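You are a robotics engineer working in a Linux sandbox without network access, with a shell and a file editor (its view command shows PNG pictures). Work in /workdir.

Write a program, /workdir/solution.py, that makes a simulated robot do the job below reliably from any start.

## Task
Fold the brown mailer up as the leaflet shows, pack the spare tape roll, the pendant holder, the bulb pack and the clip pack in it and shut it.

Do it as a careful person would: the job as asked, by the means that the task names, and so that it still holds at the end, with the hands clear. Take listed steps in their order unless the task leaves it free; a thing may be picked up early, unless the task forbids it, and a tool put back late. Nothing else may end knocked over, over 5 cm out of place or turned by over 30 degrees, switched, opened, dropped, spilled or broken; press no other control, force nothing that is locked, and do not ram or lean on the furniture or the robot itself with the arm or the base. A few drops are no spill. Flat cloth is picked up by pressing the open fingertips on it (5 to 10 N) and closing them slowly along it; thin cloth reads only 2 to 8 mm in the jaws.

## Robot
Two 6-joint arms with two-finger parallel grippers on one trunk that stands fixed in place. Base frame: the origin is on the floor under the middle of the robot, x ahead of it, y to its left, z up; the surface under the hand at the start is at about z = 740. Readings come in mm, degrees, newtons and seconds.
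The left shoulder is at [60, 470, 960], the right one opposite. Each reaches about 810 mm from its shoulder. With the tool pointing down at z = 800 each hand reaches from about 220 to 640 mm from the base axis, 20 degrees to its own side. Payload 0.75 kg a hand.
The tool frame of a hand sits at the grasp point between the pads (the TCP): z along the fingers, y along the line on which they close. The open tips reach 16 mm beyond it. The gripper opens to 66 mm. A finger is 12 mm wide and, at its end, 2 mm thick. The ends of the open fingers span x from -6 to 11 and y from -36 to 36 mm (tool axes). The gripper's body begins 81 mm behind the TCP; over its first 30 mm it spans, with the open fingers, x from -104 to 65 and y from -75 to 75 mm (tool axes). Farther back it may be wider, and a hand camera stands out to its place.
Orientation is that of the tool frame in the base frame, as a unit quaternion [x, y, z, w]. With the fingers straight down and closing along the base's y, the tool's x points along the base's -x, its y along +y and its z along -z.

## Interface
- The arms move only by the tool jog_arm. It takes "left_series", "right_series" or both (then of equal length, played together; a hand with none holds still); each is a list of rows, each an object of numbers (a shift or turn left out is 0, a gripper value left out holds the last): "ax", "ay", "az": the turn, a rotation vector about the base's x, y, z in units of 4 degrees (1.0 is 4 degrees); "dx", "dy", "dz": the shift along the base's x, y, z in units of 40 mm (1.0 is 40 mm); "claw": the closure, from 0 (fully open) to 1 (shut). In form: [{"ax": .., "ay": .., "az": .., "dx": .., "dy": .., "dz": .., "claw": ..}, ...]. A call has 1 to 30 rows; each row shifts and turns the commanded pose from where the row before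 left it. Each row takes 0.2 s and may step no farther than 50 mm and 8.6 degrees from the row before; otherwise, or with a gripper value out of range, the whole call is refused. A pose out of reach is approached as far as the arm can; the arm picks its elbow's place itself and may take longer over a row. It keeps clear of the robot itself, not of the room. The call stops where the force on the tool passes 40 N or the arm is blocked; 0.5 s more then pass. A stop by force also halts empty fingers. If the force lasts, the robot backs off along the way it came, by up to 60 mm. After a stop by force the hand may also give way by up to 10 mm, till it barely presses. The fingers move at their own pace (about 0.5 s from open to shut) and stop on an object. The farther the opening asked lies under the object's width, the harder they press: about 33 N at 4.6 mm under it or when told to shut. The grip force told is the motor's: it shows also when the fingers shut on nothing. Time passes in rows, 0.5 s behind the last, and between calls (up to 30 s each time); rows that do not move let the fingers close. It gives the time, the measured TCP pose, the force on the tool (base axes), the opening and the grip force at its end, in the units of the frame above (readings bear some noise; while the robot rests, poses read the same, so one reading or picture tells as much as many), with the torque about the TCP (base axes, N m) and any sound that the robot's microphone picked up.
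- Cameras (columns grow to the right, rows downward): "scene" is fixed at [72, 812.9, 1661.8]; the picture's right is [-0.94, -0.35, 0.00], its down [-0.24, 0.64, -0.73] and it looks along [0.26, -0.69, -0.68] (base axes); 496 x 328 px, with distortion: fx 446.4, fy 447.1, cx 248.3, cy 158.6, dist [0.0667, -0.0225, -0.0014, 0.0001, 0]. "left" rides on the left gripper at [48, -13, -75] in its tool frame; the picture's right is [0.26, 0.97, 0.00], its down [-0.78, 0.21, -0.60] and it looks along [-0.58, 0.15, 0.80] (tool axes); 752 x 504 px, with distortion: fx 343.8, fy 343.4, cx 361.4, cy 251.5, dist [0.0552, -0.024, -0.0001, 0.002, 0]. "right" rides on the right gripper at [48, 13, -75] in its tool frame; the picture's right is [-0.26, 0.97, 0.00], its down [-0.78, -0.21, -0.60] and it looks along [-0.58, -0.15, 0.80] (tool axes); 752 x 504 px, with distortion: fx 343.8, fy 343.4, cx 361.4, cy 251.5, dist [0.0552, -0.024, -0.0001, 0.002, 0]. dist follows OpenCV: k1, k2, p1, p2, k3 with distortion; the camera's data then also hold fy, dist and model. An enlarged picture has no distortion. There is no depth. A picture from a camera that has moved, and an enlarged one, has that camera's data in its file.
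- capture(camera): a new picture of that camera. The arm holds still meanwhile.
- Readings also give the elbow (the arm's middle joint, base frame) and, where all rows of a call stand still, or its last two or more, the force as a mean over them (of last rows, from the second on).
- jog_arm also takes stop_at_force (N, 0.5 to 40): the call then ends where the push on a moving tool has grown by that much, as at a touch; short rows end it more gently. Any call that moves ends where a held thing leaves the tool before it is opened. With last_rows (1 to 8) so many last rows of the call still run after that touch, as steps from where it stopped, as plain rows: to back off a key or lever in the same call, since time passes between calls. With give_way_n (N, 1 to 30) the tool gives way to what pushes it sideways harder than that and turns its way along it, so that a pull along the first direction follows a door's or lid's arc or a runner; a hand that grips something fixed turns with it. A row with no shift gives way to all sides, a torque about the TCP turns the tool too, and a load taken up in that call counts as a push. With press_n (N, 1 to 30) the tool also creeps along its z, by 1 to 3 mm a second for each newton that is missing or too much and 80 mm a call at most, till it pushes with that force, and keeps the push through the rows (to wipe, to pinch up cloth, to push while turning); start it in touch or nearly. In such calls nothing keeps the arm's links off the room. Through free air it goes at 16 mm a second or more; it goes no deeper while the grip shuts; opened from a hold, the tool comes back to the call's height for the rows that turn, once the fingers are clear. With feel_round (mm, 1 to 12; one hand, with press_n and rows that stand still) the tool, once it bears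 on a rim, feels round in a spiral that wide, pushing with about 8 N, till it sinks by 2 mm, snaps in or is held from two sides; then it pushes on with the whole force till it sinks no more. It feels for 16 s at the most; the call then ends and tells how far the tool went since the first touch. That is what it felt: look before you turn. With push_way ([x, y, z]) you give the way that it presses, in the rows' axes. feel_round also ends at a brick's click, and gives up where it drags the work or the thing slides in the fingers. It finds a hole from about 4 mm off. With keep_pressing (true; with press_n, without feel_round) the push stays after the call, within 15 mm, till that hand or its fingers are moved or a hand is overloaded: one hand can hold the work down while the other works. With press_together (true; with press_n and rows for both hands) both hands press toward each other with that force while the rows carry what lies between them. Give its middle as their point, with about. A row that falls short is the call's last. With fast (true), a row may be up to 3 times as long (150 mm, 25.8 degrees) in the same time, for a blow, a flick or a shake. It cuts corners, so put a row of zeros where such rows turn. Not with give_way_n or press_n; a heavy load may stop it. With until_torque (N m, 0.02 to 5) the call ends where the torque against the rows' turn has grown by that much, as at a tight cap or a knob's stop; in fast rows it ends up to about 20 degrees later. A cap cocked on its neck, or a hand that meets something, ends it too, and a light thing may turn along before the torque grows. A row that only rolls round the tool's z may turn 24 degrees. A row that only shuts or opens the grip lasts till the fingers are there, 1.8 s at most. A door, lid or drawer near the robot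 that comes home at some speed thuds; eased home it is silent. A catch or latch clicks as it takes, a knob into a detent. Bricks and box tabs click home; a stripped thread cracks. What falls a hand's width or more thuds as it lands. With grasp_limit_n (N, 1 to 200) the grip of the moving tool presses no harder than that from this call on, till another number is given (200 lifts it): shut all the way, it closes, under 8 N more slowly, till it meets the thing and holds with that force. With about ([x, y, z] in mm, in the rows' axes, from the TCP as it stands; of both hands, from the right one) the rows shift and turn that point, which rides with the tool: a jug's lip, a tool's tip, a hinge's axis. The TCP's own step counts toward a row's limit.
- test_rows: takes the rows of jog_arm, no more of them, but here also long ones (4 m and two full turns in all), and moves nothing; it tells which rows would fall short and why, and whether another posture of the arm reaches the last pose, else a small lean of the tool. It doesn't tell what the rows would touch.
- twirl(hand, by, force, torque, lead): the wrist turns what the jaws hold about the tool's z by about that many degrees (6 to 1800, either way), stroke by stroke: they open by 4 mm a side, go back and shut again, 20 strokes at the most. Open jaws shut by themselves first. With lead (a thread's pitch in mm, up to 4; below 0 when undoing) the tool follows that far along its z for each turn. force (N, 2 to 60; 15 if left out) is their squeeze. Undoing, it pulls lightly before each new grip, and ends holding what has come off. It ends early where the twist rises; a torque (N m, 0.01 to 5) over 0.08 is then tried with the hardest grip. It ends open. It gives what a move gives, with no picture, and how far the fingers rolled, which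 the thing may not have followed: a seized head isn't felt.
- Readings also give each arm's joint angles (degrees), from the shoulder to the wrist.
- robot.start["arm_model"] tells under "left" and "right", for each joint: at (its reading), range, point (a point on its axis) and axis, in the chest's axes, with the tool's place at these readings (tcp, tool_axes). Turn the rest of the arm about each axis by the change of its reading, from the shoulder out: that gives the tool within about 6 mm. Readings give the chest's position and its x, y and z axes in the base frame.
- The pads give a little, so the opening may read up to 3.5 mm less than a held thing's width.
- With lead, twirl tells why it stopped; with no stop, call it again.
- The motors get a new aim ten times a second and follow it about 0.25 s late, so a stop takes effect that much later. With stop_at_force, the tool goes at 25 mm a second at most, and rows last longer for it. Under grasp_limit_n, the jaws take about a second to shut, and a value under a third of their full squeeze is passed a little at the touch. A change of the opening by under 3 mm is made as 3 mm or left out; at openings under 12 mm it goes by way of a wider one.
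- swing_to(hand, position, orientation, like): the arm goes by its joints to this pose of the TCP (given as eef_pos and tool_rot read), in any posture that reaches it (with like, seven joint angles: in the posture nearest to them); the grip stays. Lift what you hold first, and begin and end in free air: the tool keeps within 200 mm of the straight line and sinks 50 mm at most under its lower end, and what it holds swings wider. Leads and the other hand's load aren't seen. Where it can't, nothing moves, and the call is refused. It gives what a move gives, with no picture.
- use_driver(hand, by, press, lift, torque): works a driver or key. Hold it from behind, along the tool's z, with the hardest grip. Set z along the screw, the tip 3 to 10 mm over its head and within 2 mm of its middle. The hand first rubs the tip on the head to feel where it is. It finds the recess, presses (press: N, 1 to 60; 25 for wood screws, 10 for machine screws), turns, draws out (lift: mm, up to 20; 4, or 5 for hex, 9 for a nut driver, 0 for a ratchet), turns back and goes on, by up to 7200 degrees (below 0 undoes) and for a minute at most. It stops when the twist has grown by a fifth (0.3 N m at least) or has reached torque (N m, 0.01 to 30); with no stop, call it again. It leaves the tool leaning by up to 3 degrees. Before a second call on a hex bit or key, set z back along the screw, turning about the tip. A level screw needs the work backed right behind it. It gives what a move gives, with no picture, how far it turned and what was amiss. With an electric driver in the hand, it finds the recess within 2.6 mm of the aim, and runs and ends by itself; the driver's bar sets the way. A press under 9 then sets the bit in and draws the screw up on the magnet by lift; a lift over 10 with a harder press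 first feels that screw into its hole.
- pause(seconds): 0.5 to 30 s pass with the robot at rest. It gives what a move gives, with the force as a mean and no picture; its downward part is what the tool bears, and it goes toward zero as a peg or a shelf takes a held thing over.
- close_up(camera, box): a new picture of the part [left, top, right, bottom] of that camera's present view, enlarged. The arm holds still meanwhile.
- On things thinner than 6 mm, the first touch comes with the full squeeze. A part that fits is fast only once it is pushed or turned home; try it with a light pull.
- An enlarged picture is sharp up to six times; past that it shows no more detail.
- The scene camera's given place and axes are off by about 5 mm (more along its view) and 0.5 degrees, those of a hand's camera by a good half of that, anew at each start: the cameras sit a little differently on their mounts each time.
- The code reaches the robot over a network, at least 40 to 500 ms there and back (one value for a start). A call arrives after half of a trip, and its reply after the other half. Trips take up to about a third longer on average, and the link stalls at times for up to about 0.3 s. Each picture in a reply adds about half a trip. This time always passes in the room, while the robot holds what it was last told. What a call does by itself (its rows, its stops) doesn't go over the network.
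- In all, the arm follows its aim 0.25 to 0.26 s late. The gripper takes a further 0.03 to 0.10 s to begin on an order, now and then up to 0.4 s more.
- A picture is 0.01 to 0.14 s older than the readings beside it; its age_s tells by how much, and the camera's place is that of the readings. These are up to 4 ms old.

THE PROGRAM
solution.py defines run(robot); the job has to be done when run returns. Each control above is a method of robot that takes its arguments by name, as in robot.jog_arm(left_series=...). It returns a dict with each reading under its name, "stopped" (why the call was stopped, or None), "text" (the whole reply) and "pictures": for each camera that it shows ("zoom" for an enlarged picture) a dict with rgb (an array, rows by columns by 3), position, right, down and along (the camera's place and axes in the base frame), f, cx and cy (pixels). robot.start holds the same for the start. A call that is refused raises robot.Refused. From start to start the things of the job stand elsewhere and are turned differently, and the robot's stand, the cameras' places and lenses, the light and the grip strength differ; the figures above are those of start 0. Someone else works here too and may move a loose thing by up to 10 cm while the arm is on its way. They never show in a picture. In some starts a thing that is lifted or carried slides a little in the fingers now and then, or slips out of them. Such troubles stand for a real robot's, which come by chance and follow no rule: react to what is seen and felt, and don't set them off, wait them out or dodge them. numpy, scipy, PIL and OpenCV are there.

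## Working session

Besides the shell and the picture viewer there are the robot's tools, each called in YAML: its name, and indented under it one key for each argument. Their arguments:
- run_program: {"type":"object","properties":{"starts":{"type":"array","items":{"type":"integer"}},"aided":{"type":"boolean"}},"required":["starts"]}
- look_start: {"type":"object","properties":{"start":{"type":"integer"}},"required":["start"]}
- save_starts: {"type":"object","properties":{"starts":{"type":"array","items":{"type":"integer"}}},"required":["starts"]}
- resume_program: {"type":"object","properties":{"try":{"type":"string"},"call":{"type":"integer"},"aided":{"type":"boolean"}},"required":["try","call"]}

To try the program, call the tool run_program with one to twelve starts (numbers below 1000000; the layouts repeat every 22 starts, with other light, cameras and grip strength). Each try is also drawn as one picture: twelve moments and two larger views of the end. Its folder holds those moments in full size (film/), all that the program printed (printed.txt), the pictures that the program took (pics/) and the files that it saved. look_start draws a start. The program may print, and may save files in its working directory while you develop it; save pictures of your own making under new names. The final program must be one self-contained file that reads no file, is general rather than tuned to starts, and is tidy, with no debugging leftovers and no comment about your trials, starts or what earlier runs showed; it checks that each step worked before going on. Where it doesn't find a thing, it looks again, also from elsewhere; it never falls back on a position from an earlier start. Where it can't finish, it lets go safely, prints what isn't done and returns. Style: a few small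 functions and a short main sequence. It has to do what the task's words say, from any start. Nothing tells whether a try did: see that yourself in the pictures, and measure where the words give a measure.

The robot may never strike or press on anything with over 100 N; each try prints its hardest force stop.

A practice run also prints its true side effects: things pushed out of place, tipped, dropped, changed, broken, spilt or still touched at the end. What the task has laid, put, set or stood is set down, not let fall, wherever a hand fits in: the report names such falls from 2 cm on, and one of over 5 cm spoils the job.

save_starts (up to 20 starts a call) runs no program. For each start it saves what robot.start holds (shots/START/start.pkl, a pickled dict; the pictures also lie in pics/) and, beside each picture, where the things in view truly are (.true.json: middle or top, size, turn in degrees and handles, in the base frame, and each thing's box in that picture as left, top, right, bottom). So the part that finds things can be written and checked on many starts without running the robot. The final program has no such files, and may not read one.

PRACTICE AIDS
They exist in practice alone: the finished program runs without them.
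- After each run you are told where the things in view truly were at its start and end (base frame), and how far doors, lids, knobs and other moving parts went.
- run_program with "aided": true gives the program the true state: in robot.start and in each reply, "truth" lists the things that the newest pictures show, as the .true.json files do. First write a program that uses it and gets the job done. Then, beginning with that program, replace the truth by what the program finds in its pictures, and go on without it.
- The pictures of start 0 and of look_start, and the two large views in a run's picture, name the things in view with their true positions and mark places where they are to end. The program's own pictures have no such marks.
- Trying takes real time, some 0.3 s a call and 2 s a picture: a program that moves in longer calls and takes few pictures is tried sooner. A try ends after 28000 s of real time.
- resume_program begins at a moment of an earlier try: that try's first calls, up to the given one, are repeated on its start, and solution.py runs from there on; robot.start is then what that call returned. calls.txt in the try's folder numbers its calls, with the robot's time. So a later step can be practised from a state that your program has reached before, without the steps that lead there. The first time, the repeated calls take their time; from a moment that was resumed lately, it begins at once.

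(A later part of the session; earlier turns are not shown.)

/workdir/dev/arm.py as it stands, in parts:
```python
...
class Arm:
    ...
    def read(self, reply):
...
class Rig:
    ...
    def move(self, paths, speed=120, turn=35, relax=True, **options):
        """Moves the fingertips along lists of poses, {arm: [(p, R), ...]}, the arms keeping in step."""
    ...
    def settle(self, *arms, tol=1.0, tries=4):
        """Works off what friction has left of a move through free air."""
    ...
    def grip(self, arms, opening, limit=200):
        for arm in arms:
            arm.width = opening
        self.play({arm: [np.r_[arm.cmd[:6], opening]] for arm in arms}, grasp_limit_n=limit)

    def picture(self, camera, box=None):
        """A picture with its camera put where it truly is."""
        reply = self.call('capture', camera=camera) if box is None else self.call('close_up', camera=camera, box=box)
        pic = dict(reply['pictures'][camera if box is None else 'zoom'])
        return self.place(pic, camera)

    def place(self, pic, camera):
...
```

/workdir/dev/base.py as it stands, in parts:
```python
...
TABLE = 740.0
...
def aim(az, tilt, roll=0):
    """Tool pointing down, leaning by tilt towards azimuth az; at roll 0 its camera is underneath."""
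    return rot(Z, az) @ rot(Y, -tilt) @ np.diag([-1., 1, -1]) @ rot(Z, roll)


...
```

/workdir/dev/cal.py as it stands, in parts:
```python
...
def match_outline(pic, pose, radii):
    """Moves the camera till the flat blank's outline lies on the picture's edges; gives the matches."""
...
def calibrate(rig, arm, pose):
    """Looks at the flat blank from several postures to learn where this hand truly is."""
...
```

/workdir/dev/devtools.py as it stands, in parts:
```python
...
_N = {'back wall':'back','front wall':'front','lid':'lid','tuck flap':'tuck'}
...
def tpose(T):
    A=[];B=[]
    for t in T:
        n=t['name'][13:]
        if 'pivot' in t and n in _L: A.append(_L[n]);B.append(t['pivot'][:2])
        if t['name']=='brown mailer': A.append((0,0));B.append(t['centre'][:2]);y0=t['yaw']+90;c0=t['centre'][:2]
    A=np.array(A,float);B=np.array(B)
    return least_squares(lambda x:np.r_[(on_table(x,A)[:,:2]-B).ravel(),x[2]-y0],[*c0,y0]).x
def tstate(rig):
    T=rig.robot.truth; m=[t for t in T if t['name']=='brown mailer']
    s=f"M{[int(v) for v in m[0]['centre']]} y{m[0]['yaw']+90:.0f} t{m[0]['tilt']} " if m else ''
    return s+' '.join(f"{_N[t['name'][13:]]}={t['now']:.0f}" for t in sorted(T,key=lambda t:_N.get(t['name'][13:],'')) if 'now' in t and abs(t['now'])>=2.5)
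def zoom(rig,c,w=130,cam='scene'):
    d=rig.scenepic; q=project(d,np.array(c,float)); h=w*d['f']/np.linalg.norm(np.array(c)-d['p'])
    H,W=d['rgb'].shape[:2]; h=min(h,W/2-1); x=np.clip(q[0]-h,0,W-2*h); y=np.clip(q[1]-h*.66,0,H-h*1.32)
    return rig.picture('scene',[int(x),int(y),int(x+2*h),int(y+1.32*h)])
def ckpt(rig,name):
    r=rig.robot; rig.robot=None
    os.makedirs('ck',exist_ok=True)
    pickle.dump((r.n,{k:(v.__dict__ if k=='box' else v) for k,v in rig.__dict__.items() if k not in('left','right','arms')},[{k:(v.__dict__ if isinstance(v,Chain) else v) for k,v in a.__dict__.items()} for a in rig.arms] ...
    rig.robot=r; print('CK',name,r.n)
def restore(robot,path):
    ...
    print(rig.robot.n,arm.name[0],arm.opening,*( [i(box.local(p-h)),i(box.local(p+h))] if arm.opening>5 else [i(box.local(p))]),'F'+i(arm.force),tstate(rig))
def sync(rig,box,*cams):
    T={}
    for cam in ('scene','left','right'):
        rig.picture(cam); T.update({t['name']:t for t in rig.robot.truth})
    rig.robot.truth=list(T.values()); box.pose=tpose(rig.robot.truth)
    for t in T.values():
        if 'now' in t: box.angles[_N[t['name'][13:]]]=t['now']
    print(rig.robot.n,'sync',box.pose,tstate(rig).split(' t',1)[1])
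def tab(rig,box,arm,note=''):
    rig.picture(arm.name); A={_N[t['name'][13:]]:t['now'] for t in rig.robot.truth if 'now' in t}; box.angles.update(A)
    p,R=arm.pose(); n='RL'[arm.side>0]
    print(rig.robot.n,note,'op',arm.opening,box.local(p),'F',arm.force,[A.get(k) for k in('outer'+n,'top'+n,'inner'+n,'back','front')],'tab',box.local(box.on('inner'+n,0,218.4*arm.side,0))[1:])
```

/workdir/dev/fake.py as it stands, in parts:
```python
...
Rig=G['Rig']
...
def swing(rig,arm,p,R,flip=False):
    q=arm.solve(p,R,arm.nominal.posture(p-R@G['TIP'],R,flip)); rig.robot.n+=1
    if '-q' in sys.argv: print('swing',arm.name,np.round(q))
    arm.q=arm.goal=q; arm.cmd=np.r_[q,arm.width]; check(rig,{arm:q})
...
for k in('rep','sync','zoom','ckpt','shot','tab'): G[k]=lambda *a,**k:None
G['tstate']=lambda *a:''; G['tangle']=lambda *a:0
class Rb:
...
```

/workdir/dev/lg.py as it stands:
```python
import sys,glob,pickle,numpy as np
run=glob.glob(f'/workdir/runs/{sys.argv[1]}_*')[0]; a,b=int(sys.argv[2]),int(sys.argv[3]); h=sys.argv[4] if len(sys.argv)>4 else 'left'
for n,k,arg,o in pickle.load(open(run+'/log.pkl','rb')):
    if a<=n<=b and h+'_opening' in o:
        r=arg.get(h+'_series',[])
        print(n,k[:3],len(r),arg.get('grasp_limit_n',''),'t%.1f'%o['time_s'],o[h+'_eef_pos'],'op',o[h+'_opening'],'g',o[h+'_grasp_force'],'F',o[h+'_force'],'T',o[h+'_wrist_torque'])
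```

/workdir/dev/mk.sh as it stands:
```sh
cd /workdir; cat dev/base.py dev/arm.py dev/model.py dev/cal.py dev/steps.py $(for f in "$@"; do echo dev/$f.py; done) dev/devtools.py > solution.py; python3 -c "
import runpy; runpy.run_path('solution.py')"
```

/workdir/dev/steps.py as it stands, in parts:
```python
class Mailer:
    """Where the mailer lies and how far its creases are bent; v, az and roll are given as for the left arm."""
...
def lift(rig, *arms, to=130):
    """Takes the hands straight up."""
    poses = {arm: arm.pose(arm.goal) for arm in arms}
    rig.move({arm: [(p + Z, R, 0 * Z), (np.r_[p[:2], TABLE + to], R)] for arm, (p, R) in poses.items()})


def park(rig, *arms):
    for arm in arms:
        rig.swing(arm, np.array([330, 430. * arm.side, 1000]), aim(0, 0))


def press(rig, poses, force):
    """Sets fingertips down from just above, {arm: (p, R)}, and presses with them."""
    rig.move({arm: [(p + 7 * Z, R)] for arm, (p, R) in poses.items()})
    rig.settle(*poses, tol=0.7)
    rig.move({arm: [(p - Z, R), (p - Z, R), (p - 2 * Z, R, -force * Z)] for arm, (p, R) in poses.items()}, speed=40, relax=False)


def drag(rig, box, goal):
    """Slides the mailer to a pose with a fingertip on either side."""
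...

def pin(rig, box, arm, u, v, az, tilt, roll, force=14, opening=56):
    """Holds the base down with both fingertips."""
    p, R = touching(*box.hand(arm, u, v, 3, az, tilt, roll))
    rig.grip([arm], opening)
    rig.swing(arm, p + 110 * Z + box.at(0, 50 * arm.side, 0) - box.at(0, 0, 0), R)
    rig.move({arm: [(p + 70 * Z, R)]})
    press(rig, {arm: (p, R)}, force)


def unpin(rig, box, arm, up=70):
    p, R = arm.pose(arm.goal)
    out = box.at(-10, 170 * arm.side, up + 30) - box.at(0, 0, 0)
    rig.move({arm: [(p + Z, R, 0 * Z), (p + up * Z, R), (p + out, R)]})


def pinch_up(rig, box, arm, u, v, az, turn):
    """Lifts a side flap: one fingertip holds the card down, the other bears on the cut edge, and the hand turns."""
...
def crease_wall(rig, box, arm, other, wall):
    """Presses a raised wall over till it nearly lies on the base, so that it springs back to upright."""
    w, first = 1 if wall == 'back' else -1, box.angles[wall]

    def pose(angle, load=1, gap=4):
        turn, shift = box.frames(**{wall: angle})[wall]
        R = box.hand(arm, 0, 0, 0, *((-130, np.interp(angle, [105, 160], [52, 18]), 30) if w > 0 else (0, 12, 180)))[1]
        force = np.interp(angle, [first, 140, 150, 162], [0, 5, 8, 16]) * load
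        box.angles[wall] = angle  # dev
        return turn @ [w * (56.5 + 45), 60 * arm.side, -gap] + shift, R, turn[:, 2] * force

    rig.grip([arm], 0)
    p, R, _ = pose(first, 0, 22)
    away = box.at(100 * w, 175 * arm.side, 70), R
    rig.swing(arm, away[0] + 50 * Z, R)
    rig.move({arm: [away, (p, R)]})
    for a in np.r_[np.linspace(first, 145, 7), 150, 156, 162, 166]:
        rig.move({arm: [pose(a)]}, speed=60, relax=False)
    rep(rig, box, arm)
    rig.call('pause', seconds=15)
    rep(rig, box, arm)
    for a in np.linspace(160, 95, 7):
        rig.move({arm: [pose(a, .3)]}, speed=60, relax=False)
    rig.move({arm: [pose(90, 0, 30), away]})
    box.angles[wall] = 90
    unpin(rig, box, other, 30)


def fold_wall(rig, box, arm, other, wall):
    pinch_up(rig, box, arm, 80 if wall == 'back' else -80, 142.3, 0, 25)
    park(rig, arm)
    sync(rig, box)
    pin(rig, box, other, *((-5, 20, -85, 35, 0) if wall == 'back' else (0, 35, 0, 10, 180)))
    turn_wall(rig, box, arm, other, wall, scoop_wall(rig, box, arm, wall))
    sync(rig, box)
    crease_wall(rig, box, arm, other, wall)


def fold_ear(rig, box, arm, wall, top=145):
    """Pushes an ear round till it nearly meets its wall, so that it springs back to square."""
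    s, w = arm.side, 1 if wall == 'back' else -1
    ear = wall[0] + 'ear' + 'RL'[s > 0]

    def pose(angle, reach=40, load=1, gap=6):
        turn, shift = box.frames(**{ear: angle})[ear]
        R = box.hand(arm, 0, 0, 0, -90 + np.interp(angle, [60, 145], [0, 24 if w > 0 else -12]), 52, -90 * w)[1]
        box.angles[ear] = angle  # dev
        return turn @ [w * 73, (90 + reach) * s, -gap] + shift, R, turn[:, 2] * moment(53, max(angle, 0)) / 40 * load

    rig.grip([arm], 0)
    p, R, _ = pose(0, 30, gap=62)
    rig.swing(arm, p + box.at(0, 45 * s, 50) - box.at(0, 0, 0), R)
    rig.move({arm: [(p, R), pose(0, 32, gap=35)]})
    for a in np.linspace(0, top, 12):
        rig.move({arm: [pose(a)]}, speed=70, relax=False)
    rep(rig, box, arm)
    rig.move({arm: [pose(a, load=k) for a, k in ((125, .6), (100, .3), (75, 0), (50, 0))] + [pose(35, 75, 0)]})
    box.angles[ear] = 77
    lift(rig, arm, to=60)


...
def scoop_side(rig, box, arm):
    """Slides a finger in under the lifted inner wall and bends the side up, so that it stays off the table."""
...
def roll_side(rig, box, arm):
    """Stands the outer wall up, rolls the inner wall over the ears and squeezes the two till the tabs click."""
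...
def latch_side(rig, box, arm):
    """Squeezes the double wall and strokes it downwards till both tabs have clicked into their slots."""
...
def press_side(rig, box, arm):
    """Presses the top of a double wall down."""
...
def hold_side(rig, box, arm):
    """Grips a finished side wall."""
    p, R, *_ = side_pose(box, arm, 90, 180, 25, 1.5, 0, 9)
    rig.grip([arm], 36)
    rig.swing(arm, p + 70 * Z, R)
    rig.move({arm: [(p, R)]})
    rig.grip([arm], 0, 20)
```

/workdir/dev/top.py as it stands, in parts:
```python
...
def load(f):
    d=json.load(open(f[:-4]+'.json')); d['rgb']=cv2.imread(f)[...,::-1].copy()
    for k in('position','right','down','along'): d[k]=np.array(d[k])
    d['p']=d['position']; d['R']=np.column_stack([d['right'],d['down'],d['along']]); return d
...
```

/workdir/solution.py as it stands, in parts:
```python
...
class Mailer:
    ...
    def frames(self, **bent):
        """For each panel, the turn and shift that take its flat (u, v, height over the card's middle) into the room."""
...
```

View /workdir/v/a.png

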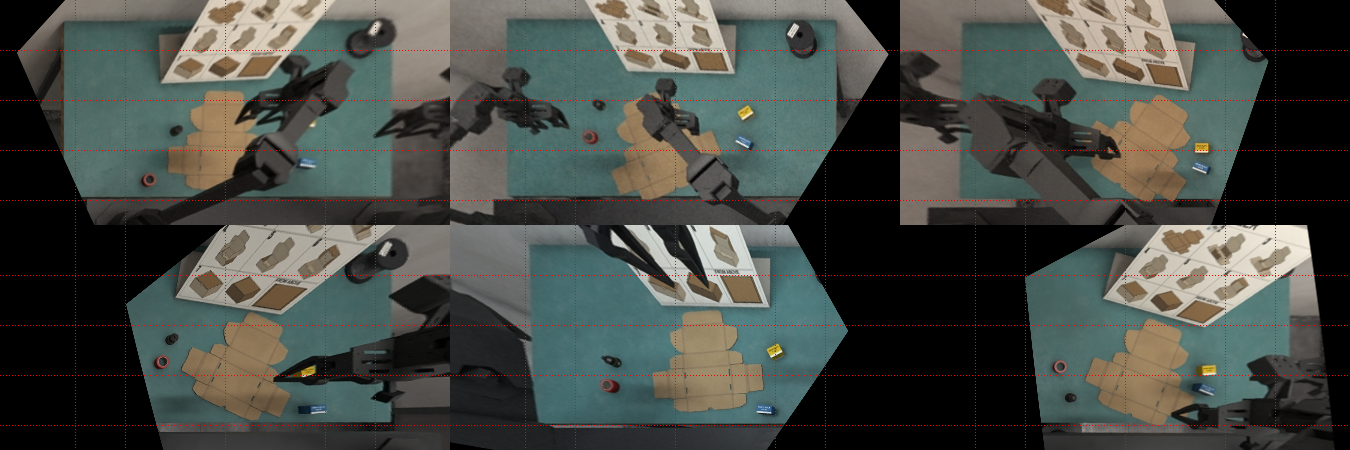

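```bash
cd /workdir
cat >> dev/steps.py <<'E'


ITEMS = {'tape roll': (49, 49, 17), 'pendant holder': (38, 38, 32), 'bulb pack': (56, 30, 30), 'clip pack': (50, 36, 22)}


def shift_item(rig, arm, name, pose, goal):
    """Carries an item just above the table to a place."""
    at = lambda q, z: (np.r_[q[:2], TABLE + z], aim(q[2], 0))
    rig.grip([arm], 66, 200)
    rig.swing(arm, *at(pose, 90))
    rig.move({arm: [at(pose, 45)]})
    rig.settle(arm)
    rig.move({arm: [at(pose, 7)]}, speed=80)
    rig.grip([arm], 0, 8)
    print(name, arm.opening)
    rig.move({arm: [at(pose, 17), at(goal, 17)]})
    rig.move({arm: [at(goal, 6)]}, speed=40)
    rig.grip([arm], 66, 200)
    lift(rig, arm, to=90)
E
cat >> dev/devtools.py <<'E'
def titem(rig,name):
    for cam in ('scene','left','right'):
        rig.picture(cam)
        for t in rig.robot.truth:
            if t['name'].endswith(name): return np.array([*t['centre'][:2],(t['yaw']+180)%180-90 if 'pack' in name else 0.])
E
cat > dev/exp21.py <<'E'
def main(robot):
    rig=restore(robot,'/workdir/runs/050_start13/ck_sideL.pkl'); box=rig.box
    L,R=rig.arms
    for name,arm,pose,goal in (('bulb pack',R,(411,-319,12),(380,-480,0)),('clip pack',R,(509,-315,6),(480,-480,0))):
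        shift_item(rig,arm,name,np.array(pose),np.array(goal))
    pinch_up(rig,box,R,-8,215.4,180,30); park(rig,R); sync(rig,box)
    hold_side(rig,box,L)
    scoop_side(rig,box,R); roll_side(rig,box,R); latch_side(rig,box,R); 
    rig.grip([L],40,200); lift(rig,L); park(rig,L); press_side(rig,box,R); park(rig,R); sync(rig,box); ckpt(rig,'sides')
    zoom(rig,box.at(0,0,40),200)
E
sh dev/mk.sh exp21; python3 dev/fake.py | grep -v latch_side; python3 - <<'E'
import json,glob
for f in glob.glob('/workdir/shots/13/pics/*scene.true.json'):
    for t in json.load(open(f))['things']:
        if 'size' in t: print(t)
E
```

```text
bulb pack 62.0
clip pack 62.0
dry ok, rows 195
  main:790/pinch_up:574 rfinger-bearR-2 rfinger-fearR-2
  main:792/roll_side:724 rfinger-outerR-1 rfinger-topR-1
{'name': 'brown mailer', 'centre': [342.0, -2.0, 741.0], 'size': [186.0, 113.0, 3.0], 'yaw': -79.0, 'tilt': 0, 'foot_top_z': [740.0, 743.0], 'box': [199, 157, 253, 211]}
{'name': 'spare tape roll', 'centre': [335.0, 346.0, 748.0], 'size': [49.0, 49.0, 17.0], 'yaw': 62.0, 'tilt': 0, 'foot_top_z': [740.0, 757.0], 'box': [211, 105, 224, 115]}
{'name': 'brown mailer inside', 'top': [346.0, -1.0, 743.0], 'size': [142.0, 86.0], 'yaw': -79.0}
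{'name': 'pendant holder', 'centre': [542.0, 233.0, 756.0], 'size': [38.0, 38.0, 32.0], 'yaw': -69.0, 'tilt': 0, 'foot_top_z': [740.0, 772.0], 'box': [275, 119, 285, 131]}
{'name': 'bulb pack', 'centre': [413.0, -310.0, 755.0], 'size': [56.0, 30.0, 30.0], 'yaw': -80.0, 'tilt': 0, 'foot_top_z': [740.0, 770.0], 'box': [252, 263, 273, 297]}
{'name': 'clip pack', 'centre': [509.0, -315.0, 751.0], 'size': [50.0, 36.0, 22.0], 'yaw': -84.0, 'tilt': 0, 'foot_top_z': [740.0, 762.0], 'box': [295, 264, 318, 294]}
```

```bash
cd /workdir; sed -i "s/(411,-319,12),(380,-480,0)/(411,-319,-78),(380,-480,0)/; s/(509,-315,6),(480,-480,0)/(509,-315,-84),(490,-480,0)/" dev/exp21.py; sed -i "s/(t\['yaw'\]+180)%180-90/(t['yaw']+90)%180-90/" dev/devtools.py; sh dev/mk.sh exp21; python3 dev/fake.py | grep -v latch_side
```

```text
bulb pack 62.0
clip pack 62.0
dry ok, rows 205
  main:790/pinch_up:574 rfinger-bearR-2 rfinger-fearR-2
  main:792/roll_side:724 rfinger-outerR-1 rfinger-topR-1
```

resume_program:
  try: "050_start13"
  call: 400
  aided: true

```text
start 13: the program ran to its end; ended at 733 s after 95 calls; force stops 0; side effects: spares left side is still touched; spares left inner is still touched; picture: runs/051_start13/film.png
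truly, at the start (base frame, mm): brown mailer middle [342.0, -2.0, 741.0], turned -79.0 degrees; spare tape roll middle [335.0, 346.0, 748.0], turned 62.0 degrees; brown mailer inside top [346.0, -1.0, 743.0], turned -79.0 degrees; pendant holder middle [542.0, 233.0, 756.0], turned -69.0 degrees; bulb pack middle [413.0, -310.0, 755.0], turned -80.0 degrees; clip pack middle [509.0, -315.0, 751.0], turned -84.0 degrees; brown mailer right outer wall middle [366.0, -122.0, 741.0], turned to -0.0 degrees (shut 90.0, open 0.0); brown mailer right front ear middle [282.0, -131.0, 741.0], turned to -0.0 degrees (shut 90.0, open 0.0); brown mailer right wall top middle [372.0, -154.0, 741.0], turned to 0.0 degrees (shut 90.0, open 0.0); brown mailer right inner wall middle [378.0, -185.0, 741.0], turned to 0.0 degrees (shut 90.0, open 0.0); brown mailer right back ear middle [447.0, -98.0, 741.0], turned to 0.0 degrees (shut 90.0, open 0.0); brown mailer front wall middle [259.0, -18.0, 741.0], turned to 0.0 degrees (shut 90.0, open 0.0); brown mailer back wall middle [427.0, 14.0, 741.0], turned to -0.0 degrees (shut 90.0, open 0.0); brown mailer right lid wing middle [529.0, -71.0, 741.0], turned to 0.0 degrees (shut 90.0, open 0.0); brown mailer left front ear middle [238.0, 95.0, 741.0], turned to -0.0 degrees (shut 90.0, open 0.0); brown mailer left outer wall middle [319.0, 118.0, 741.0], turned to -0.0 degrees (shut 90.0, open 0.0)
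truly, at the end (base frame, mm): brown mailer middle [389.0, -5.0, 742.0], turned -89.0 degrees; spare tape roll middle [334.0, 346.0, 748.0], turned 62.0 degrees; brown mailer inside top [393.0, -5.0, 743.0], turned -89.0 degrees; pendant holder middle [542.0, 233.0, 756.0], turned -69.0 degrees; brown mailer left wall top middle [388.0, 85.0, 800.0], turned to 91.8 degrees (shut 90.0, open 0.0); brown mailer left inner wall middle [388.0, 82.0, 771.0], turned to 88.7 degrees (shut 90.0, open 0.0); brown mailer left outer wall middle [388.0, 89.0, 771.0], turned to 89.6 degrees (shut 90.0, open 0.0); brown mailer left front ear middle [357.0, 85.0, 769.0], turned to 89.5 degrees (shut 90.0, open 0.0); brown mailer left back ear middle [421.0, 86.0, 770.0], turned to 89.5 degrees (shut 90.0, open 0.0); brown mailer right lid wing middle [451.0, -108.0, 855.0], turned to -0.3 degrees (shut 90.0, open 0.0); brown mailer right front ear middle [359.0, -99.0, 769.0], turned to 81.5 degrees (shut 90.0, open 0.0); brown mailer right back ear middle [424.0, -104.0, 770.0], turned to 66.8 degrees (shut 90.0, open 0.0); brown mailer left lid wing middle [449.0, 99.0, 856.0], turned to 0.3 degrees (shut 90.0, open 0.0); brown mailer right outer wall middle [390.0, -127.0, 742.0], turned to 0.2 degrees (shut 90.0, open 0.0); brown mailer front wall middle [333.0, -5.0, 770.0], turned to 91.3 degrees (shut 90.0, open 0.0); brown mailer lid middle [450.0, -4.0, 855.0], turned to -1.3 degrees (shut 90.0, open 0.0)
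truly, parts that move: brown mailer right outer wall turns from 90 (shut) to 0 (open) degrees: -0 at the start, -0 to 0.3 on the way, 0.2 at the end; brown mailer right front ear turns from 90 (shut) to 0 (open) degrees: -0 at the start, -0 to 100.5 on the way, 81.5 at the end; brown mailer right wall top turns from 90 (shut) to 0 (open) degrees: 0 at the start, -0.2 to 14 on the way, 0.3 at the end; brown mailer right inner wall turns from 90 (shut) to 0 (open) degrees: 0 at the start, 0 to 18.3 on the way, 3.9 at the end; brown mailer right back ear turns from 90 (shut) to 0 (open) degrees: 0 at the start, 0 to 79.3 on the way, 66.8 at the end; brown mailer front wall turns from 90 (shut) to 0 (open) degrees: 0 at the start, 0 to 91.4 on the way, 91.3 at the end; brown mailer back wall turns from 90 (shut) to 0 (open) degrees: -0 at the start, -0 to 88.5 on the way, 88.5 at the end; brown mailer right lid wing turns from 90 (shut) to 0 (open) degrees: 0 at the start, -0.3 to 0 on the way, -0.3 at the end
bulb pack 29.3
clip pack 35.3
436 r 59.9 [-8,-155,3] [-9,-207,31] F[-2,-10,18] M[389, -6, 742] y2 t0 back=88 bearR=79 fearL=90 fearR=83 innerL=87 innerR=18 topR=14
441 sync [389.3  -5.    1.6] 0 bearR=76 fearL=90 fearR=82 innerL=87 outerL=90 topL=92
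457 r 35.7 [-6,-98,96] [-11,-69,116] F[-4,-4,2] M[391, -4, 742] y1 t0 back=88 bearL=90 bearR=76 fearR=82 innerL=89 outerL=90 topL=92
460 r 35.7 [-5,-229,60] [-6,-206,88] F[-1,1,-1] M[391, -4, 742] y1 t0 back=88 bearL=90 bearR=76 fearL=90 front=88 innerL=89 innerR=4 outerL=90 topL=92
463 r 57.2 [-1,-105,45] [-5,-64,85] F[-3,-2,2] M[390, -5, 742] y1 t0 bearL=90 bearR=76 fearL=90 fearR=82 front=88 innerL=89 outerL=90 topL=92
465 r 35.1 [3,-97,38] [1,-63,43] F[-2,-6,5] M[390, -5, 742] y1 t0 bearL=90 bearR=76 fearL=90 fearR=83 front=90 innerL=89 outerL=90 topL=92
470 squeezed op 0.0 [  2.1 -87.9  35.2] F [3.1 1.2 3.2] [0.3, 0.3, None, 88.3, None] tab [-157.8   61.9]
472 stroked op 0.0 [  1.9 -83.7  34.9] F [ 4.4 -1.4 32.3] [0.3, 0.3, None, 88.3, None] tab [-157.8   61.9]
475 open op 19.9 [ -1.6 -88.5  18.6] F [1.5 0.3 3.5] [0.2, 0.3, None, 88.4, None] tab [-157.9   61.8]
479 squeezed op 0.8 [ -4.4 -92.   25.9] F [-0.9 -1.9 -0.2] [0.2, 0.3, 3.9, None, None] tab [-218.2    6.4]
481 stroked op 0.8 [ -6.6 -88.5  21.4] F [-0.3 -3.8 25.8] [0.2, 0.3, None, 88.5, None] tab [-157.9   61.8]
484 open op 19.8 [ -5.8 -85.8  12.9] F [-1.3 -2.7  1.1] [0.2, 0.3, None, 88.5, 91.3] tab [-157.9   61.8]
488 squeezed op 2.1 [ -6.5 -88.4  26. ] F [ 0.4 -0.9  0.1] [0.2, 0.3, None, None, 91.2] tab [-157.9   61.8]
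490 stroked op 2.7 [ -7.1 -88.7  21.5] F [-0.1 -4.9 25.8] [0.2, 0.3, None, None, 91.4] tab [-157.9   61.8]
493 open op 20.5 [ -6.2 -87.8  12.9] F [-3.6 -4.1  1.5] [0.2, 0.3, 3.9, None, 91.3] tab [-218.2    6.4]
['main:792', 'latch_side:746'] <run_path>.Failed: the tabs did not click
```

```bash
cd /workdir
cat dev/exp3.py dev/exp14.py dev/exp15.py; cat runs/041_start13/printed.txt runs/042_start13/printed.txt | cut -c1-170
```

```text
def park(rig,arm): rig.swing(arm,np.array([330,430.*arm.side,1000]),aim(0,0))
def main(robot):
    rig=Rig(robot); pose=tpose(robot.truth); rig.pose=pose; print(pose)
    for a in rig.arms: park(rig,a)
    pic=rig.picture('scene'); m=match_outline(pic,pose,(8,6,4,3,3)); print(m['x']); rig.scene=m['x']; rig.scenepic=rig.place(pic,'scene')
    for a in rig.arms:
        calibrate(rig,a,pose); park(rig,a)
    ckpt(rig,'cal')
    L,R=rig.arms
    P=lambda u,v,z: on_table(pose,np.array([[u,v]],float),TABLE+z)[0]
    for a in rig.arms:
        rig.grip(a,0); Rr=aim(-90*a.side,30,0)
        rig.swing(a,P(0,80*a.side,100),Rr)
        for t in (P(0,80*a.side,40),P(20,80*a.side,42),P(20,60*a.side,20),P(20,60*a.side,12)):
            rig.move({a:[(t,Rr)]}); e=a.pose()[0]-t; rig.settle(a); print(e,a.pose()[0]-t,robot.n)
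        for z in (8,4,0,-4,-8,-4,0,4,8):
            rig.move({a:[(P(20,60*a.side,z),Rr)]},relax=False); print(z,a.pose()[0]-P(20,60*a.side,0),a.force)
        rig.move({a:[(P(0,120*a.side,120),Rr)]})
def main(robot):
    rig=restore(robot,'/workdir/runs/024_start13/ck_drag.pkl'); box=rig.box
    L,R=rig.arms
    fold_wall(rig,box,L,R,'back'); park(rig,L); sync(rig,box); ckpt(rig,'back0')
    crease_wall(rig,box,L,R,'back'); sync(rig,box); ckpt(rig,'back')
    drag(rig,box,np.array([380,0,0])); sync(rig,box); park(rig,R)
    fold_wall(rig,box,L,R,'front'); park(rig,L); sync(rig,box); ckpt(rig,'front0')
    crease_wall(rig,box,L,R,'front'); park(rig,R,L); sync(rig,box); ckpt(rig,'front')
    zoom(rig,box.at(0,0,40),230)
def main(robot):
    rig=restore(robot,'/workdir/runs/041_start13/ck_front.pkl'); box=rig.box
    L,R=rig.arms; box.angles.update(back=92,front=97,bearL=-45,fearL=-45)
    for a,b in((L,R),(R,L)):
        pin(rig,box,b,-5,25,0,12,180)
        fold_ear(rig,box,a,'back'); fold_ear(rig,box,a,'front'); park(rig,a); unpin(rig,box,b); sync(rig,box); ckpt(rig,'ears'+a.name)
    park(rig,L); zoom(rig,box.at(0,0,40),230)
58 l 58.1 [80,82,3] [80,136,27] F[-6,11,14] M[355, 1, 742] y3 t0 bearL=30
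63 sync [354.3  -0.7   3.3] 0 bearL=10
84 l 31.7 [46,79,39] [75,88,29] F[10,9,-6] M[356, -3, 741] y2 t0 back=66 bearL=24
86 l 2.3 [61,94,34] F[-2,2,0] M[351, -1, 743] y5 t1 back=71 bearL=14
90 l 2.9 [29,102,24] F[4,-1,1] M[340, 12, 742] y-2 t1 back=141 bearL=-35 bearR=-7
96 sync [379.   -7.6  22.6] 0 back=70 bearL=-14
CK back0 96
120 l 0.0 [1,57,27] F[6,4,26] M[371, -11, 741] y25 t0 back=153 bearL=-41 bearR=-41
122 l 0.0 [-3,58,18] F[7,-3,18] M[371, -11, 741] y25 t0 back=163 bearL=-79 bearR=-79
134 sync [371.8 -11.8  25.1] 0 back=100 bearL=-45
CK back 134
148 sync [376.7  -7.    5.2] 0 bearL=-45 bearR=-45
159 l 59.7 [-80,81,3] [-80,135,27] F[-2,10,16] M[377, -5, 742] y5 t0 back=93 bearL=-45 fearL=34
164 sync [377.   -6.    5.6] 0 bearL=-45 bearR=-45
179 l 31.0 [-34,81,37] [-63,88,27] F[-7,6,-7] M[380, -8, 742] y5 t0 back=92 bearR=-45 fearL=17 front=70
181 l 2.5 [-58,101,37] F[8,-11,-10] M[379, -1, 742] y0 t1 back=92 bearR=-45 fearL=8 front=69
185 l 3.2 [-30,99,26] F[-7,3,12] M[381, 6, 741] y11 t0 back=92 fearL=-37 front=142
191 sync [367.4  -3.5   2.8] 0 back=92 bearR=-45 front=76
CK front0 191
215 l 0.0 [2,64,28] F[-10,7,24] M[374, -4, 741] y1 t0 back=92 bearR=-45 fearL=-40 fearR=-39 front=153
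217 l 0.0 [5,64,19] F[0,-4,13] M[374, -4, 741] y1 t0 back=92 bearR=-45 fearL=-76 fearR=-76 front=162
231 sync [374.3  -4.    0.9] 0 bearR=-45 fearL=-44 fearR=-44
CK front 231
256 l 0.0 [32,61,20] F[-5,5,3] M[373, -4, 741] y1 t0 back=87 bearL=146 bearR=-45 fearR=-44
274 l 0.0 [-26,62,14] F[-3,12,2] M[381, -9, 742] y-5 t0 back=87 bearL=74 bearR=-45 fearL=160 fearR=-44 front=84
281 sync [380.4  -8.8  -4.6] 0 back=88 bearR=-45 fearL=86 fearR=-44 front=84
CK earsleft 281
306 r 0.0 [33,-60,22] F[-5,-5,3] M[380, -9, 741] y-5 t0 back=86 bearL=74 bearR=150 fearL=86 fearR=-43
324 r 0.0 [-25,-63,23] F[-3,-15,7] M[388, -4, 741] y1 t0 back=90 bearL=74 bearR=76 fearL=86 fearR=154 front=82
331 sync [388.4  -4.1   0.9] 0 back=91 bearL=74 fearL=86 front=82
CK earsright 331
```

```bash
cd /workdir; python3 - <<'E'
s=open('/workdir/dev/devtools.py').read()
i=s.index('def sync('); j=s.index('def tab(')
s=s[:i]+'''def sync(rig,box,*arms):
    T={}; pics=[]; arms=arms or rig.arms
    for arm in arms:
        pics.append(watch(rig,arm)); T.update({t['name']:t for t in rig.robot.truth})
    park(rig,*arms)
    rig.picture('scene'); T.update({t['name']:t for t in rig.robot.truth})
    rig.robot.truth=list(T.values()); before=(box.pose.copy(),dict(box.angles)); box.pose=tpose(rig.robot.truth); seen={}
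    for t in T.values():
        if 'now' in t: seen[_N[t['name'][13:]]]=t['now']
    box.angles.update(seen)
    pickle.dump(dict(pics=pics,before=before,pose=box.pose,angles=dict(box.angles),seen=seen),open(f'sync_{rig.robot.n}.pkl','wb'))
    print(rig.robot.n,'sync',box.pose,tstate(rig).split(' t',1)[1])
'''+s[j:]
open('/workdir/dev/devtools.py','w').write(s)
s=open('/workdir/dev/steps.py').read()
s=s.replace('''def press(rig, poses''','''def watch(rig, arm):
    """A picture of the work place from this hand's side."""
    R = aim(-72 * arm.side, 18)
    rig.grip([arm], 66)
    rig.swing(arm, np.array([320, 160. * arm.side, 990]), R)
    return rig.picture(arm.name)


def press(rig, poses''')
s=s.replace("""    park(rig, arm)
    sync(rig, box)
    pin(""","""    sync(rig, box)
    pin(""").replace("""    sync(rig, box)
    crease_wall""","""    sync(rig, box, arm)
    crease_wall""")
s=s.replace("def pin(rig,","""def centre(rig, box, x):
    \"\"\"Brings the mailer square in front of the robot.\"\"\"
    for _ in range(4):
        if abs(box.pose[0] - x) < 7 and abs(box.pose[1]) < 15 and abs(box.pose[2]) < 4:
            return
        drag(rig, box, np.array([x, 0, 0]))
        sync(rig, box)


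def pin(rig,""")
open('/workdir/dev/steps.py','w').write(s)
E
cat > dev/exp22.py <<'E'
def main(robot):
    rig=Rig(robot); pose=tpose(robot.truth); box=rig.box=Mailer(pose); L,R=rig.arms
    park(rig,L,R)
    pic=rig.picture('scene'); m=match_outline(pic,pose,(8,6,4,3,3)); rig.scene=m['x']; rig.scenepic=rig.place(pic,'scene')
    for a in rig.arms:
        calibrate(rig,a,pose); park(rig,a)
    ckpt(rig,'cal')
    for name,arm,x in (('bulb pack',R,360),('clip pack',R,480),('tape roll',L,360),('pendant holder',L,480)):
        shift_item(rig,arm,name,titem(rig,name),np.array([x,480*arm.side,0.])); park(rig,arm)
    sync(rig,box); centre(rig,box,350); ckpt(rig,'flat')
    for a in rig.arms:
        pinch_up(rig,box,a,-8,215.4,180,50); sync(rig,box)
    ckpt(rig,'inner')
    fold_wall(rig,box,L,R,'back'); sync(rig,box); ckpt(rig,'back')
    centre(rig,box,382)
    fold_wall(rig,box,L,R,'front'); sync(rig,box); ckpt(rig,'front')
    for a,b in((L,R),(R,L)):
        pin(rig,box,b,-5,25,0,12,180)
        fold_ear(rig,box,a,'back'); fold_ear(rig,box,a,'front'); park(rig,a); unpin(rig,box,b); sync(rig,box); ckpt(rig,'ears'+a.name)
    pin(rig,box,R,2,28,-60,30,180,14,20)
    scoop_side(rig,box,L); roll_side(rig,box,L); latch_side(rig,box,L); unpin(rig,box,R); park(rig,R); press_side(rig,box,L); sync(rig,box); ckpt(rig,'sideL')
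    hold_side(rig,box,L)
    scoop_side(rig,box,R); roll_side(rig,box,R); latch_side(rig,box,R); 
    rig.grip([L],40,200); lift(rig,L); park(rig,L); press_side(rig,box,R); sync(rig,box); ckpt(rig,'sides')
    zoom(rig,box.at(0,0,40),200)
E
python3 - <<'E'
s=open('/workdir/dev/fake.py').read()
s=s.replace("G['tstate']=","""G['match_outline']=lambda *a:{'x':np.zeros(6)}; G['calibrate']=lambda *a:None; Rig.place=lambda *a:None; G['tpose']=lambda *a:np.array([342,-2,11.]); G['titem']=lambda rig,n:np.array([400,-300 if 'pack' in n else 300,0.])
G['tstate']=""")
open('/workdir/dev/fake.py','w').write(s)
E
sh dev/mk.sh exp22; python3 dev/fake.py | grep -v latch_side | cut -c1-170
```

```text
bulb pack 62.0
clip pack 62.0
tape roll 62.0
pendant holder 62.0
dry ok, rows 1003
  main:814/fold_wall:677/crease_wall:660 lfinger-wingL-10 lfinger-lid-5
  main:814/fold_wall:677/crease_wall:665 lfinger-wingL0
  main:815/centre:554/drag:544 lrail-wingL-4 rrail-wingR-4
  main:816/fold_wall:674/pin:563 hands-15
  main:816/fold_wall:674/pin:564 hands-11
  main:819/fold_ear:696 lcam-fearL-8 lfinger-bearL0 rcam-fearR-11 rfinger-bearR0
  main:819/fold_ear:698 lfinger-bearL-7 lcam-fearL-3 lfinger-fearL-11 rfinger-bearR-7 rcam-fearR-2 rfinger-fearR-11
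  main:819/fold_ear:694 platforml-31 platformr-31
  main:820/pin:564/press:530 rfinger-front-3
  main:820/pin:564/press:532 rfinger-front-4
  main:821/roll_side:740 hands-10 lfinger-outerL-1 lfinger-topL-1
  main:821/unpin:570 rfinger-front-4 hands-7
  main:823/roll_side:740 rfinger-outerR-1 rfinger-topR-1
```

```bash
cd /workdir; sed -n '694,698p' solution.py; python3 - <<'E'
import numpy as np
exec(open('/workdir/solution.py').read().split('# -------------')[0])
box=Mailer([382,0,0]); box.angles.update(front=95,back=92)
for a in(0,30,60,100,145):
    turn,shift=box.frames(fearL=a)['fearL']
    for gap,r in ((62,30),(35,32),(6,40)):
        if a and gap>6: continue
        print(a,gap,np.round(turn@[-73,90+r,-gap]+shift))
E
```

```text
    rig.move({arm: [(p, R), pose(0, 32, gap=35)]})
    for a in np.linspace(0, top, 12):
        rig.move({arm: [pose(a)]}, speed=70, relax=False)
    rep(rig, box, arm)
    rig.move({arm: [pose(a, load=k) for a, k in ((125, .6), (100, .3), (75, 0), (50, 0))] + [pose(35, 75, 0)]})
0 62 [265. 120. 763.]
0 35 [292. 122. 761.]
0 6 [321. 130. 758.]
30 6 [342. 128. 757.]
60 6 [358. 115. 755.]
100 6 [367.  89. 754.]
145 6 [355.  61. 756.]
```

```bash
cd /workdir; python3 - <<'E'
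s=open('/workdir/dev/steps.py').read()
s=s.replace("-90 + np.interp(angle, [60, 145], [0, 24 if w > 0 else -12]), 52, -90 * w)","np.interp(angle, [60, 145], [-90, -66]) if w > 0 else -104, 52 if w > 0 else 48, -90 * w)")
s=s.replace("""    box.angles[wall] = 90
""","""    box.angles.update({wall: 94, wall[0] + 'earL': -45, wall[0] + 'earR': -45})
""")
s=s.replace("""    p, R, _ = pose(0, 30, gap=62)
    rig.swing(arm, p + box.at(0, 45 * s, 50) - box.at(0, 0, 0), R)
    rig.move({arm: [(p, R), pose(0, 32, gap=35)]})
    for a in np.linspace(0, top, 12):""","""    first = box.angles[ear]
    p, R, _ = pose(first, 36, gap=20)
    rig.swing(arm, p + box.at(0, 45 * s, 50) - box.at(0, 0, 0), R)
    rig.move({arm: [(p + box.at(0, 30 * s, 12) - box.at(0, 0, 0), R), (p, R)]})
    for a in np.linspace(first, top, 15):""")
open('/workdir/dev/steps.py','w').write(s)
E
sh dev/mk.sh exp22; python3 dev/fake.py | grep fold_ear | cut -c1-170
```

```text
  main:820/fold_ear:699 lfinger-bearL-8 lfinger-fearL-9 lcam-wingL-11 rfinger-bearR-8 rfinger-fearR-9 rcam-wingR-11
  main:820/fold_ear:697 lcam-wingL-12 lfinger-bearL-4 rcam-wingR-12 rfinger-bearR-4
```

```bash
cd /workdir; sed -i 's/if w > 0 else -104, 52 if w > 0 else 48, -90 \* w)/if w > 0 else np.interp(angle, [-30, 50], [-104, -86]), 50, -90 * w)/' dev/steps.py; sh dev/mk.sh exp22; python3 dev/fake.py | grep fold_ear | cut -c1-170
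```

```text
  main:820/fold_ear:699 lfinger-bearL-7 lfinger-fearL-12 rfinger-bearR-7 rfinger-fearR-12
  main:820/fold_ear:697 lfinger-front-6 lfinger-fearL-4 rfinger-front-6 rfinger-fearR-4
```

run_program:
  starts: [13]
  aided: true

```text
start 13: the program ran to its end; ended at 406 s after 266 calls; force stops 1, the hardest at 68 N; side effects: none; picture: runs/052_start13/film.png
truly, at the start (base frame, mm): brown mailer middle [342.0, -2.0, 741.0], turned -79.0 degrees; spare tape roll middle [335.0, 346.0, 748.0], turned 62.0 degrees; brown mailer inside top [346.0, -1.0, 743.0], turned -79.0 degrees; pendant holder middle [542.0, 233.0, 756.0], turned -69.0 degrees; bulb pack middle [413.0, -310.0, 755.0], turned -80.0 degrees; clip pack middle [509.0, -315.0, 751.0], turned -84.0 degrees; brown mailer right outer wall middle [366.0, -122.0, 741.0], turned to -0.0 degrees (shut 90.0, open 0.0); brown mailer right front ear middle [282.0, -131.0, 741.0], turned to -0.0 degrees (shut 90.0, open 0.0); brown mailer right wall top middle [372.0, -154.0, 741.0], turned to 0.0 degrees (shut 90.0, open 0.0); brown mailer right inner wall middle [378.0, -185.0, 741.0], turned to 0.0 degrees (shut 90.0, open 0.0); brown mailer right back ear middle [447.0, -98.0, 741.0], turned to 0.0 degrees (shut 90.0, open 0.0); brown mailer front wall middle [259.0, -18.0, 741.0], turned to 0.0 degrees (shut 90.0, open 0.0); brown mailer back wall middle [427.0, 14.0, 741.0], turned to -0.0 degrees (shut 90.0, open 0.0); brown mailer right lid wing middle [529.0, -71.0, 741.0], turned to 0.0 degrees (shut 90.0, open 0.0); brown mailer left front ear middle [238.0, 95.0, 741.0], turned to -0.0 degrees (shut 90.0, open 0.0); brown mailer left outer wall middle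 [319.0, 118.0, 741.0], turned to -0.0 degrees (shut 90.0, open 0.0)
truly, at the end (base frame, mm): brown mailer middle [351.0, 4.0, 741.0], turned -78.0 degrees; spare tape roll middle [359.0, 480.0, 748.0], turned 62.0 degrees; brown mailer inside top [355.0, 5.0, 743.0], turned -78.0 degrees; pendant holder middle [477.0, 480.0, 756.0], turned -69.0 degrees; bulb pack middle [365.0, -477.0, 755.0], turned 0.0 degrees; clip pack middle [486.0, -477.0, 751.0], turned 0.0 degrees; brown mailer right outer wall middle [376.0, -116.0, 742.0], turned to 0.0 degrees (shut 90.0, open 0.0); brown mailer left outer wall middle [326.0, 124.0, 742.0], turned to 0.1 degrees (shut 90.0, open 0.0); brown mailer right wall top middle [383.0, -147.0, 742.0], turned to 1.1 degrees (shut 90.0, open 0.0); brown mailer left wall top middle [320.0, 156.0, 742.0], turned to 0.4 degrees (shut 90.0, open 0.0); brown mailer left inner wall middle [314.0, 185.0, 752.0], turned to 20.7 degrees (shut 90.0, open 0.0); brown mailer right inner wall middle [389.0, -178.0, 748.0], turned to 12.8 degrees (shut 90.0, open 0.0); brown mailer left back ear middle [402.0, 125.0, 769.0], turned to -45.0 degrees (shut 90.0, open 0.0); brown mailer right front ear middle [292.0, -125.0, 742.0], turned to 1.0 degrees (shut 90.0, open 0.0); brown mailer right back ear middle [446.0, -86.0, 769.0], turned to -45.0 degrees (shut 90.0, open 0.0); brown mailer left front ear middle [246.0, 100.0, 742.0], turned to 1.0 degrees (shut 90.0, open 0.0)
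truly, parts that move: brown mailer right outer wall turns from 90 (shut) to 0 (open) degrees: -0 at the start, -3.8 to 1 on the way, 0 at the end; brown mailer right front ear turns from 90 (shut) to 0 (open) degrees: -0 at the start, -0 to 1 on the way, 1 at the end; brown mailer right wall top turns from 90 (shut) to 0 (open) degrees: 0 at the start, -4.8 to 2.3 on the way, 1.1 at the end; brown mailer right inner wall turns from 90 (shut) to 0 (open) degrees: 0 at the start, 0 to 51.5 on the way, 12.8 at the end; brown mailer right back ear turns from 90 (shut) to 0 (open) degrees: 0 at the start, -78.8 to 0 on the way, -45 at the end; brown mailer front wall turns from 90 (shut) to 0 (open) degrees: 0 at the start, 0 to 1.4 on the way, 1.1 at the end; brown mailer back wall turns from 90 (shut) to 0 (open) degrees: -0 at the start, -0 to 162.6 on the way, 99.9 at the end; brown mailer right lid wing turns from 90 (shut) to 0 (open) degrees: 0 at the start, -0.6 to 0.7 on the way, 0.7 at the end
the left hand cannot reach [392.  92. 893.] [ 39.  27.  86.  26.  63. 173.]
left 8 0.85 [ 0.2 -0.1 -0.3  0.4 -0.5  3.  -1.8  1.7 -2.7  0.3  0.4 -1.1 -0.6  0.7 -0.   1.5 -0.1]
the right hand cannot reach [411. -96. 893.] [ 37.  30.  80.  27.  67. 173.]
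right 8 0.81 [-0.1  0.3 -0.  -0.5 -1.8 -3.4 -9.2 -0.8  1.9 -0.   1.   2.9  0.5 -2.1  1.  -2.1 -0.1]
CK cal 37
bulb pack 29.3
clip pack 35.3
tape roll 48.5
pendant holder 30.8
101 sync [342.4  -2.   10.9] 0 
121 sync [348.6  -0.8   2.7] 0 
CK flat 121
131 l 56.8 [-9,191,45] [-8,152,3] F[-2,13,23] M[352, -2, 742] y4 t0 innerL=50 topL=3
141 sync [352.4  -2.    4. ] 0 innerL=21
150 r 56.8 [-6,-155,4] [-8,-194,46] F[-2,-16,24] M[355, -3, 742] y3 t0 innerR=52
160 sync [354.4  -0.    2.5] 0 innerL=21 innerR=22
CK inner 160
171 l 58.0 [80,83,3] [81,136,27] F[-5,10,14] M[354, 2, 742] y3 t0 bearL=30 innerL=21
181 sync [354.2   0.8   2.5] 0 bearL=10 innerL=21 innerR=22
203 l 31.5 [47,81,40] [75,89,30] F[11,9,-6] M[355, -1, 741] y1 t0 back=64 bearL=24 innerL=21
205 l 2.3 [62,93,35] F[-3,2,0] M[351, 1, 742] y4 t1 back=70 bearL=14 innerL=21
216 l 4.4 [24,97,23] F[6,-7,-1] M[352, 4, 743] y7 t1 back=141 bearL=-40 bearR=-7 innerL=21 innerR=7 outerR=-4 topR=-4
223 sync [357.   3.   5.] 0 back=70 innerR=5 topR=-5
238 l 0.0 [7,59,25] F[5,6,32] M[348, 4, 741] y8 t0 back=151 bearL=-36 bearR=-35 innerR=4 topR=-4
240 l 0.0 [2,59,17] F[5,0,20] M[348, 4, 741] y8 t0 back=163 bearL=-79 bearR=-79 innerR=4 topR=-4
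258 sync [348.    3.7   8. ] 0 bearL=-45 bearR=-45 innerL=21 innerR=12
CK back 258
  !stopped 266 stopped in row 4 (right hand): the force on the tool passed its limit at 68 N (the reading
['main:816', 'centre:554', 'drag:542', 'press:531', 'settle:280', 'play:254'] <run_path>.Failed: a move was stopped: stopped in row 4 (right hand): the force on the tool passed its limit at 68 N (the readings are from after the
```

```bash
cd /workdir; python3 dev/lg.py 052 258 267 right; python3 dev/lg.py 052 262 267 left; python3 - <<'E'
import pickle
L=pickle.load(open('/workdir/runs/052_start13/log.pkl','rb'))
for n,k,a,o in L:
    if 262<=n<=266: print(n,o['right_joint angles'],o['left_joint angles'],[round(r['dz']*40) for r in a.get('right_series',[])])
E
```

```text
259 jog 1 200 t395.2 [332.9, -429.8, 1017.2] op 0.0 g 19.1 F [5.3, 1.6, 0.4] T [-0.05, 0.09, -0.03]
260 swi 0  t397.0 [332.5, -429.9, 1017.1] op 0.0 g 18.8 F [6.0, 1.6, 0.6] T [-0.04, 0.07, -0.03]
261 swi 0  t398.6 [372.1, -125.8, 851.4] op 0.0 g 19.6 F [-5.6, -3.8, 1.3] T [-0.09, 0.08, 0.11]
262 jog 6  t400.5 [380.0, -120.0, 783.3] op 0.0 g 18.9 F [-1.1, -3.0, 12.3] T [0.3, -0.36, -0.05]
263 jog 3  t401.8 [380.0, -119.9, 783.2] op 0.0 g 19.1 F [1.9, -0.5, 11.5] T [0.23, -0.25, 0.0]
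264 jog 3  t403.1 [379.5, -120.2, 783.0] op 0.0 g 19.3 F [-2.4, -3.4, 12.7] T [0.36, -0.48, -0.12]
265 jog 3  t404.3 [379.4, -120.2, 782.9] op 0.0 g 19.1 F [-2.8, -4.1, 12.3] T [0.33, -0.42, -0.1]
266 jog 5  t405.6 [368.9, -125.6, 761.0] op 0.0 g 0.1 F [-0.2, 0.5, -0.8] T [0.05, -0.14, -0.14]
262 jog 6  t400.5 [331.6, 135.7, 766.5] op 0.0 g 21.1 F [-1.7, 1.6, 0.4] T [-0.01, -0.06, 0.03]
263 jog 3  t401.8 [333.0, 136.0, 767.0] op 0.0 g 20.9 F [-0.6, 1.0, -0.3] T [0.04, -0.02, -0.02]
264 jog 3  t403.1 [332.3, 137.0, 766.2] op 0.0 g 21.0 F [-0.9, 1.0, -0.7] T [0.04, -0.06, -0.04]
265 jog 3  t404.3 [331.2, 137.3, 765.4] op 0.0 g 20.7 F [-1.1, 0.7, -1.2] T [-0.06, -0.11, 0.06]
266 jog 5  t405.6 [332.0, 136.3, 765.7] op 0.0 g 20.9 F [-0.5, -0.1, 0.3] T [-0.01, 0.06, 0.02]
262 [38.2, 33.2, 0.0, 102.9, 40.4, 36.6, 1.6] [43.9, 28.2, 0.0, 117.4, 46.2, 21.4, 7.0] [-26, -21, -21, -16, 0, 6]
263 [38.2, 33.2, 0.0, 103.0, 40.6, 36.4, 1.5] [43.6, 28.3, 0.0, 117.4, 47.2, 21.4, 6.0] [-9, 0, 9]
264 [38.2, 33.2, 0.0, 103.0, 40.7, 36.5, 1.1] [43.7, 28.3, 0.0, 117.6, 47.3, 21.2, 5.9] [-21, 0, 21]
265 [38.2, 33.3, 0.0, 103.1, 40.8, 36.5, 1.1] [43.9, 28.3, 0.0, 117.6, 46.0, 21.3, 7.0] [-34, 0, 34]
266 [38.6, 35.7, 0.0, 103.4, 40.2, 36.5, 2.4] [43.8, 28.4, 0.0, 117.3, 46.2, 21.3, 6.8] [-23, -22, 0, 22, 23]
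```

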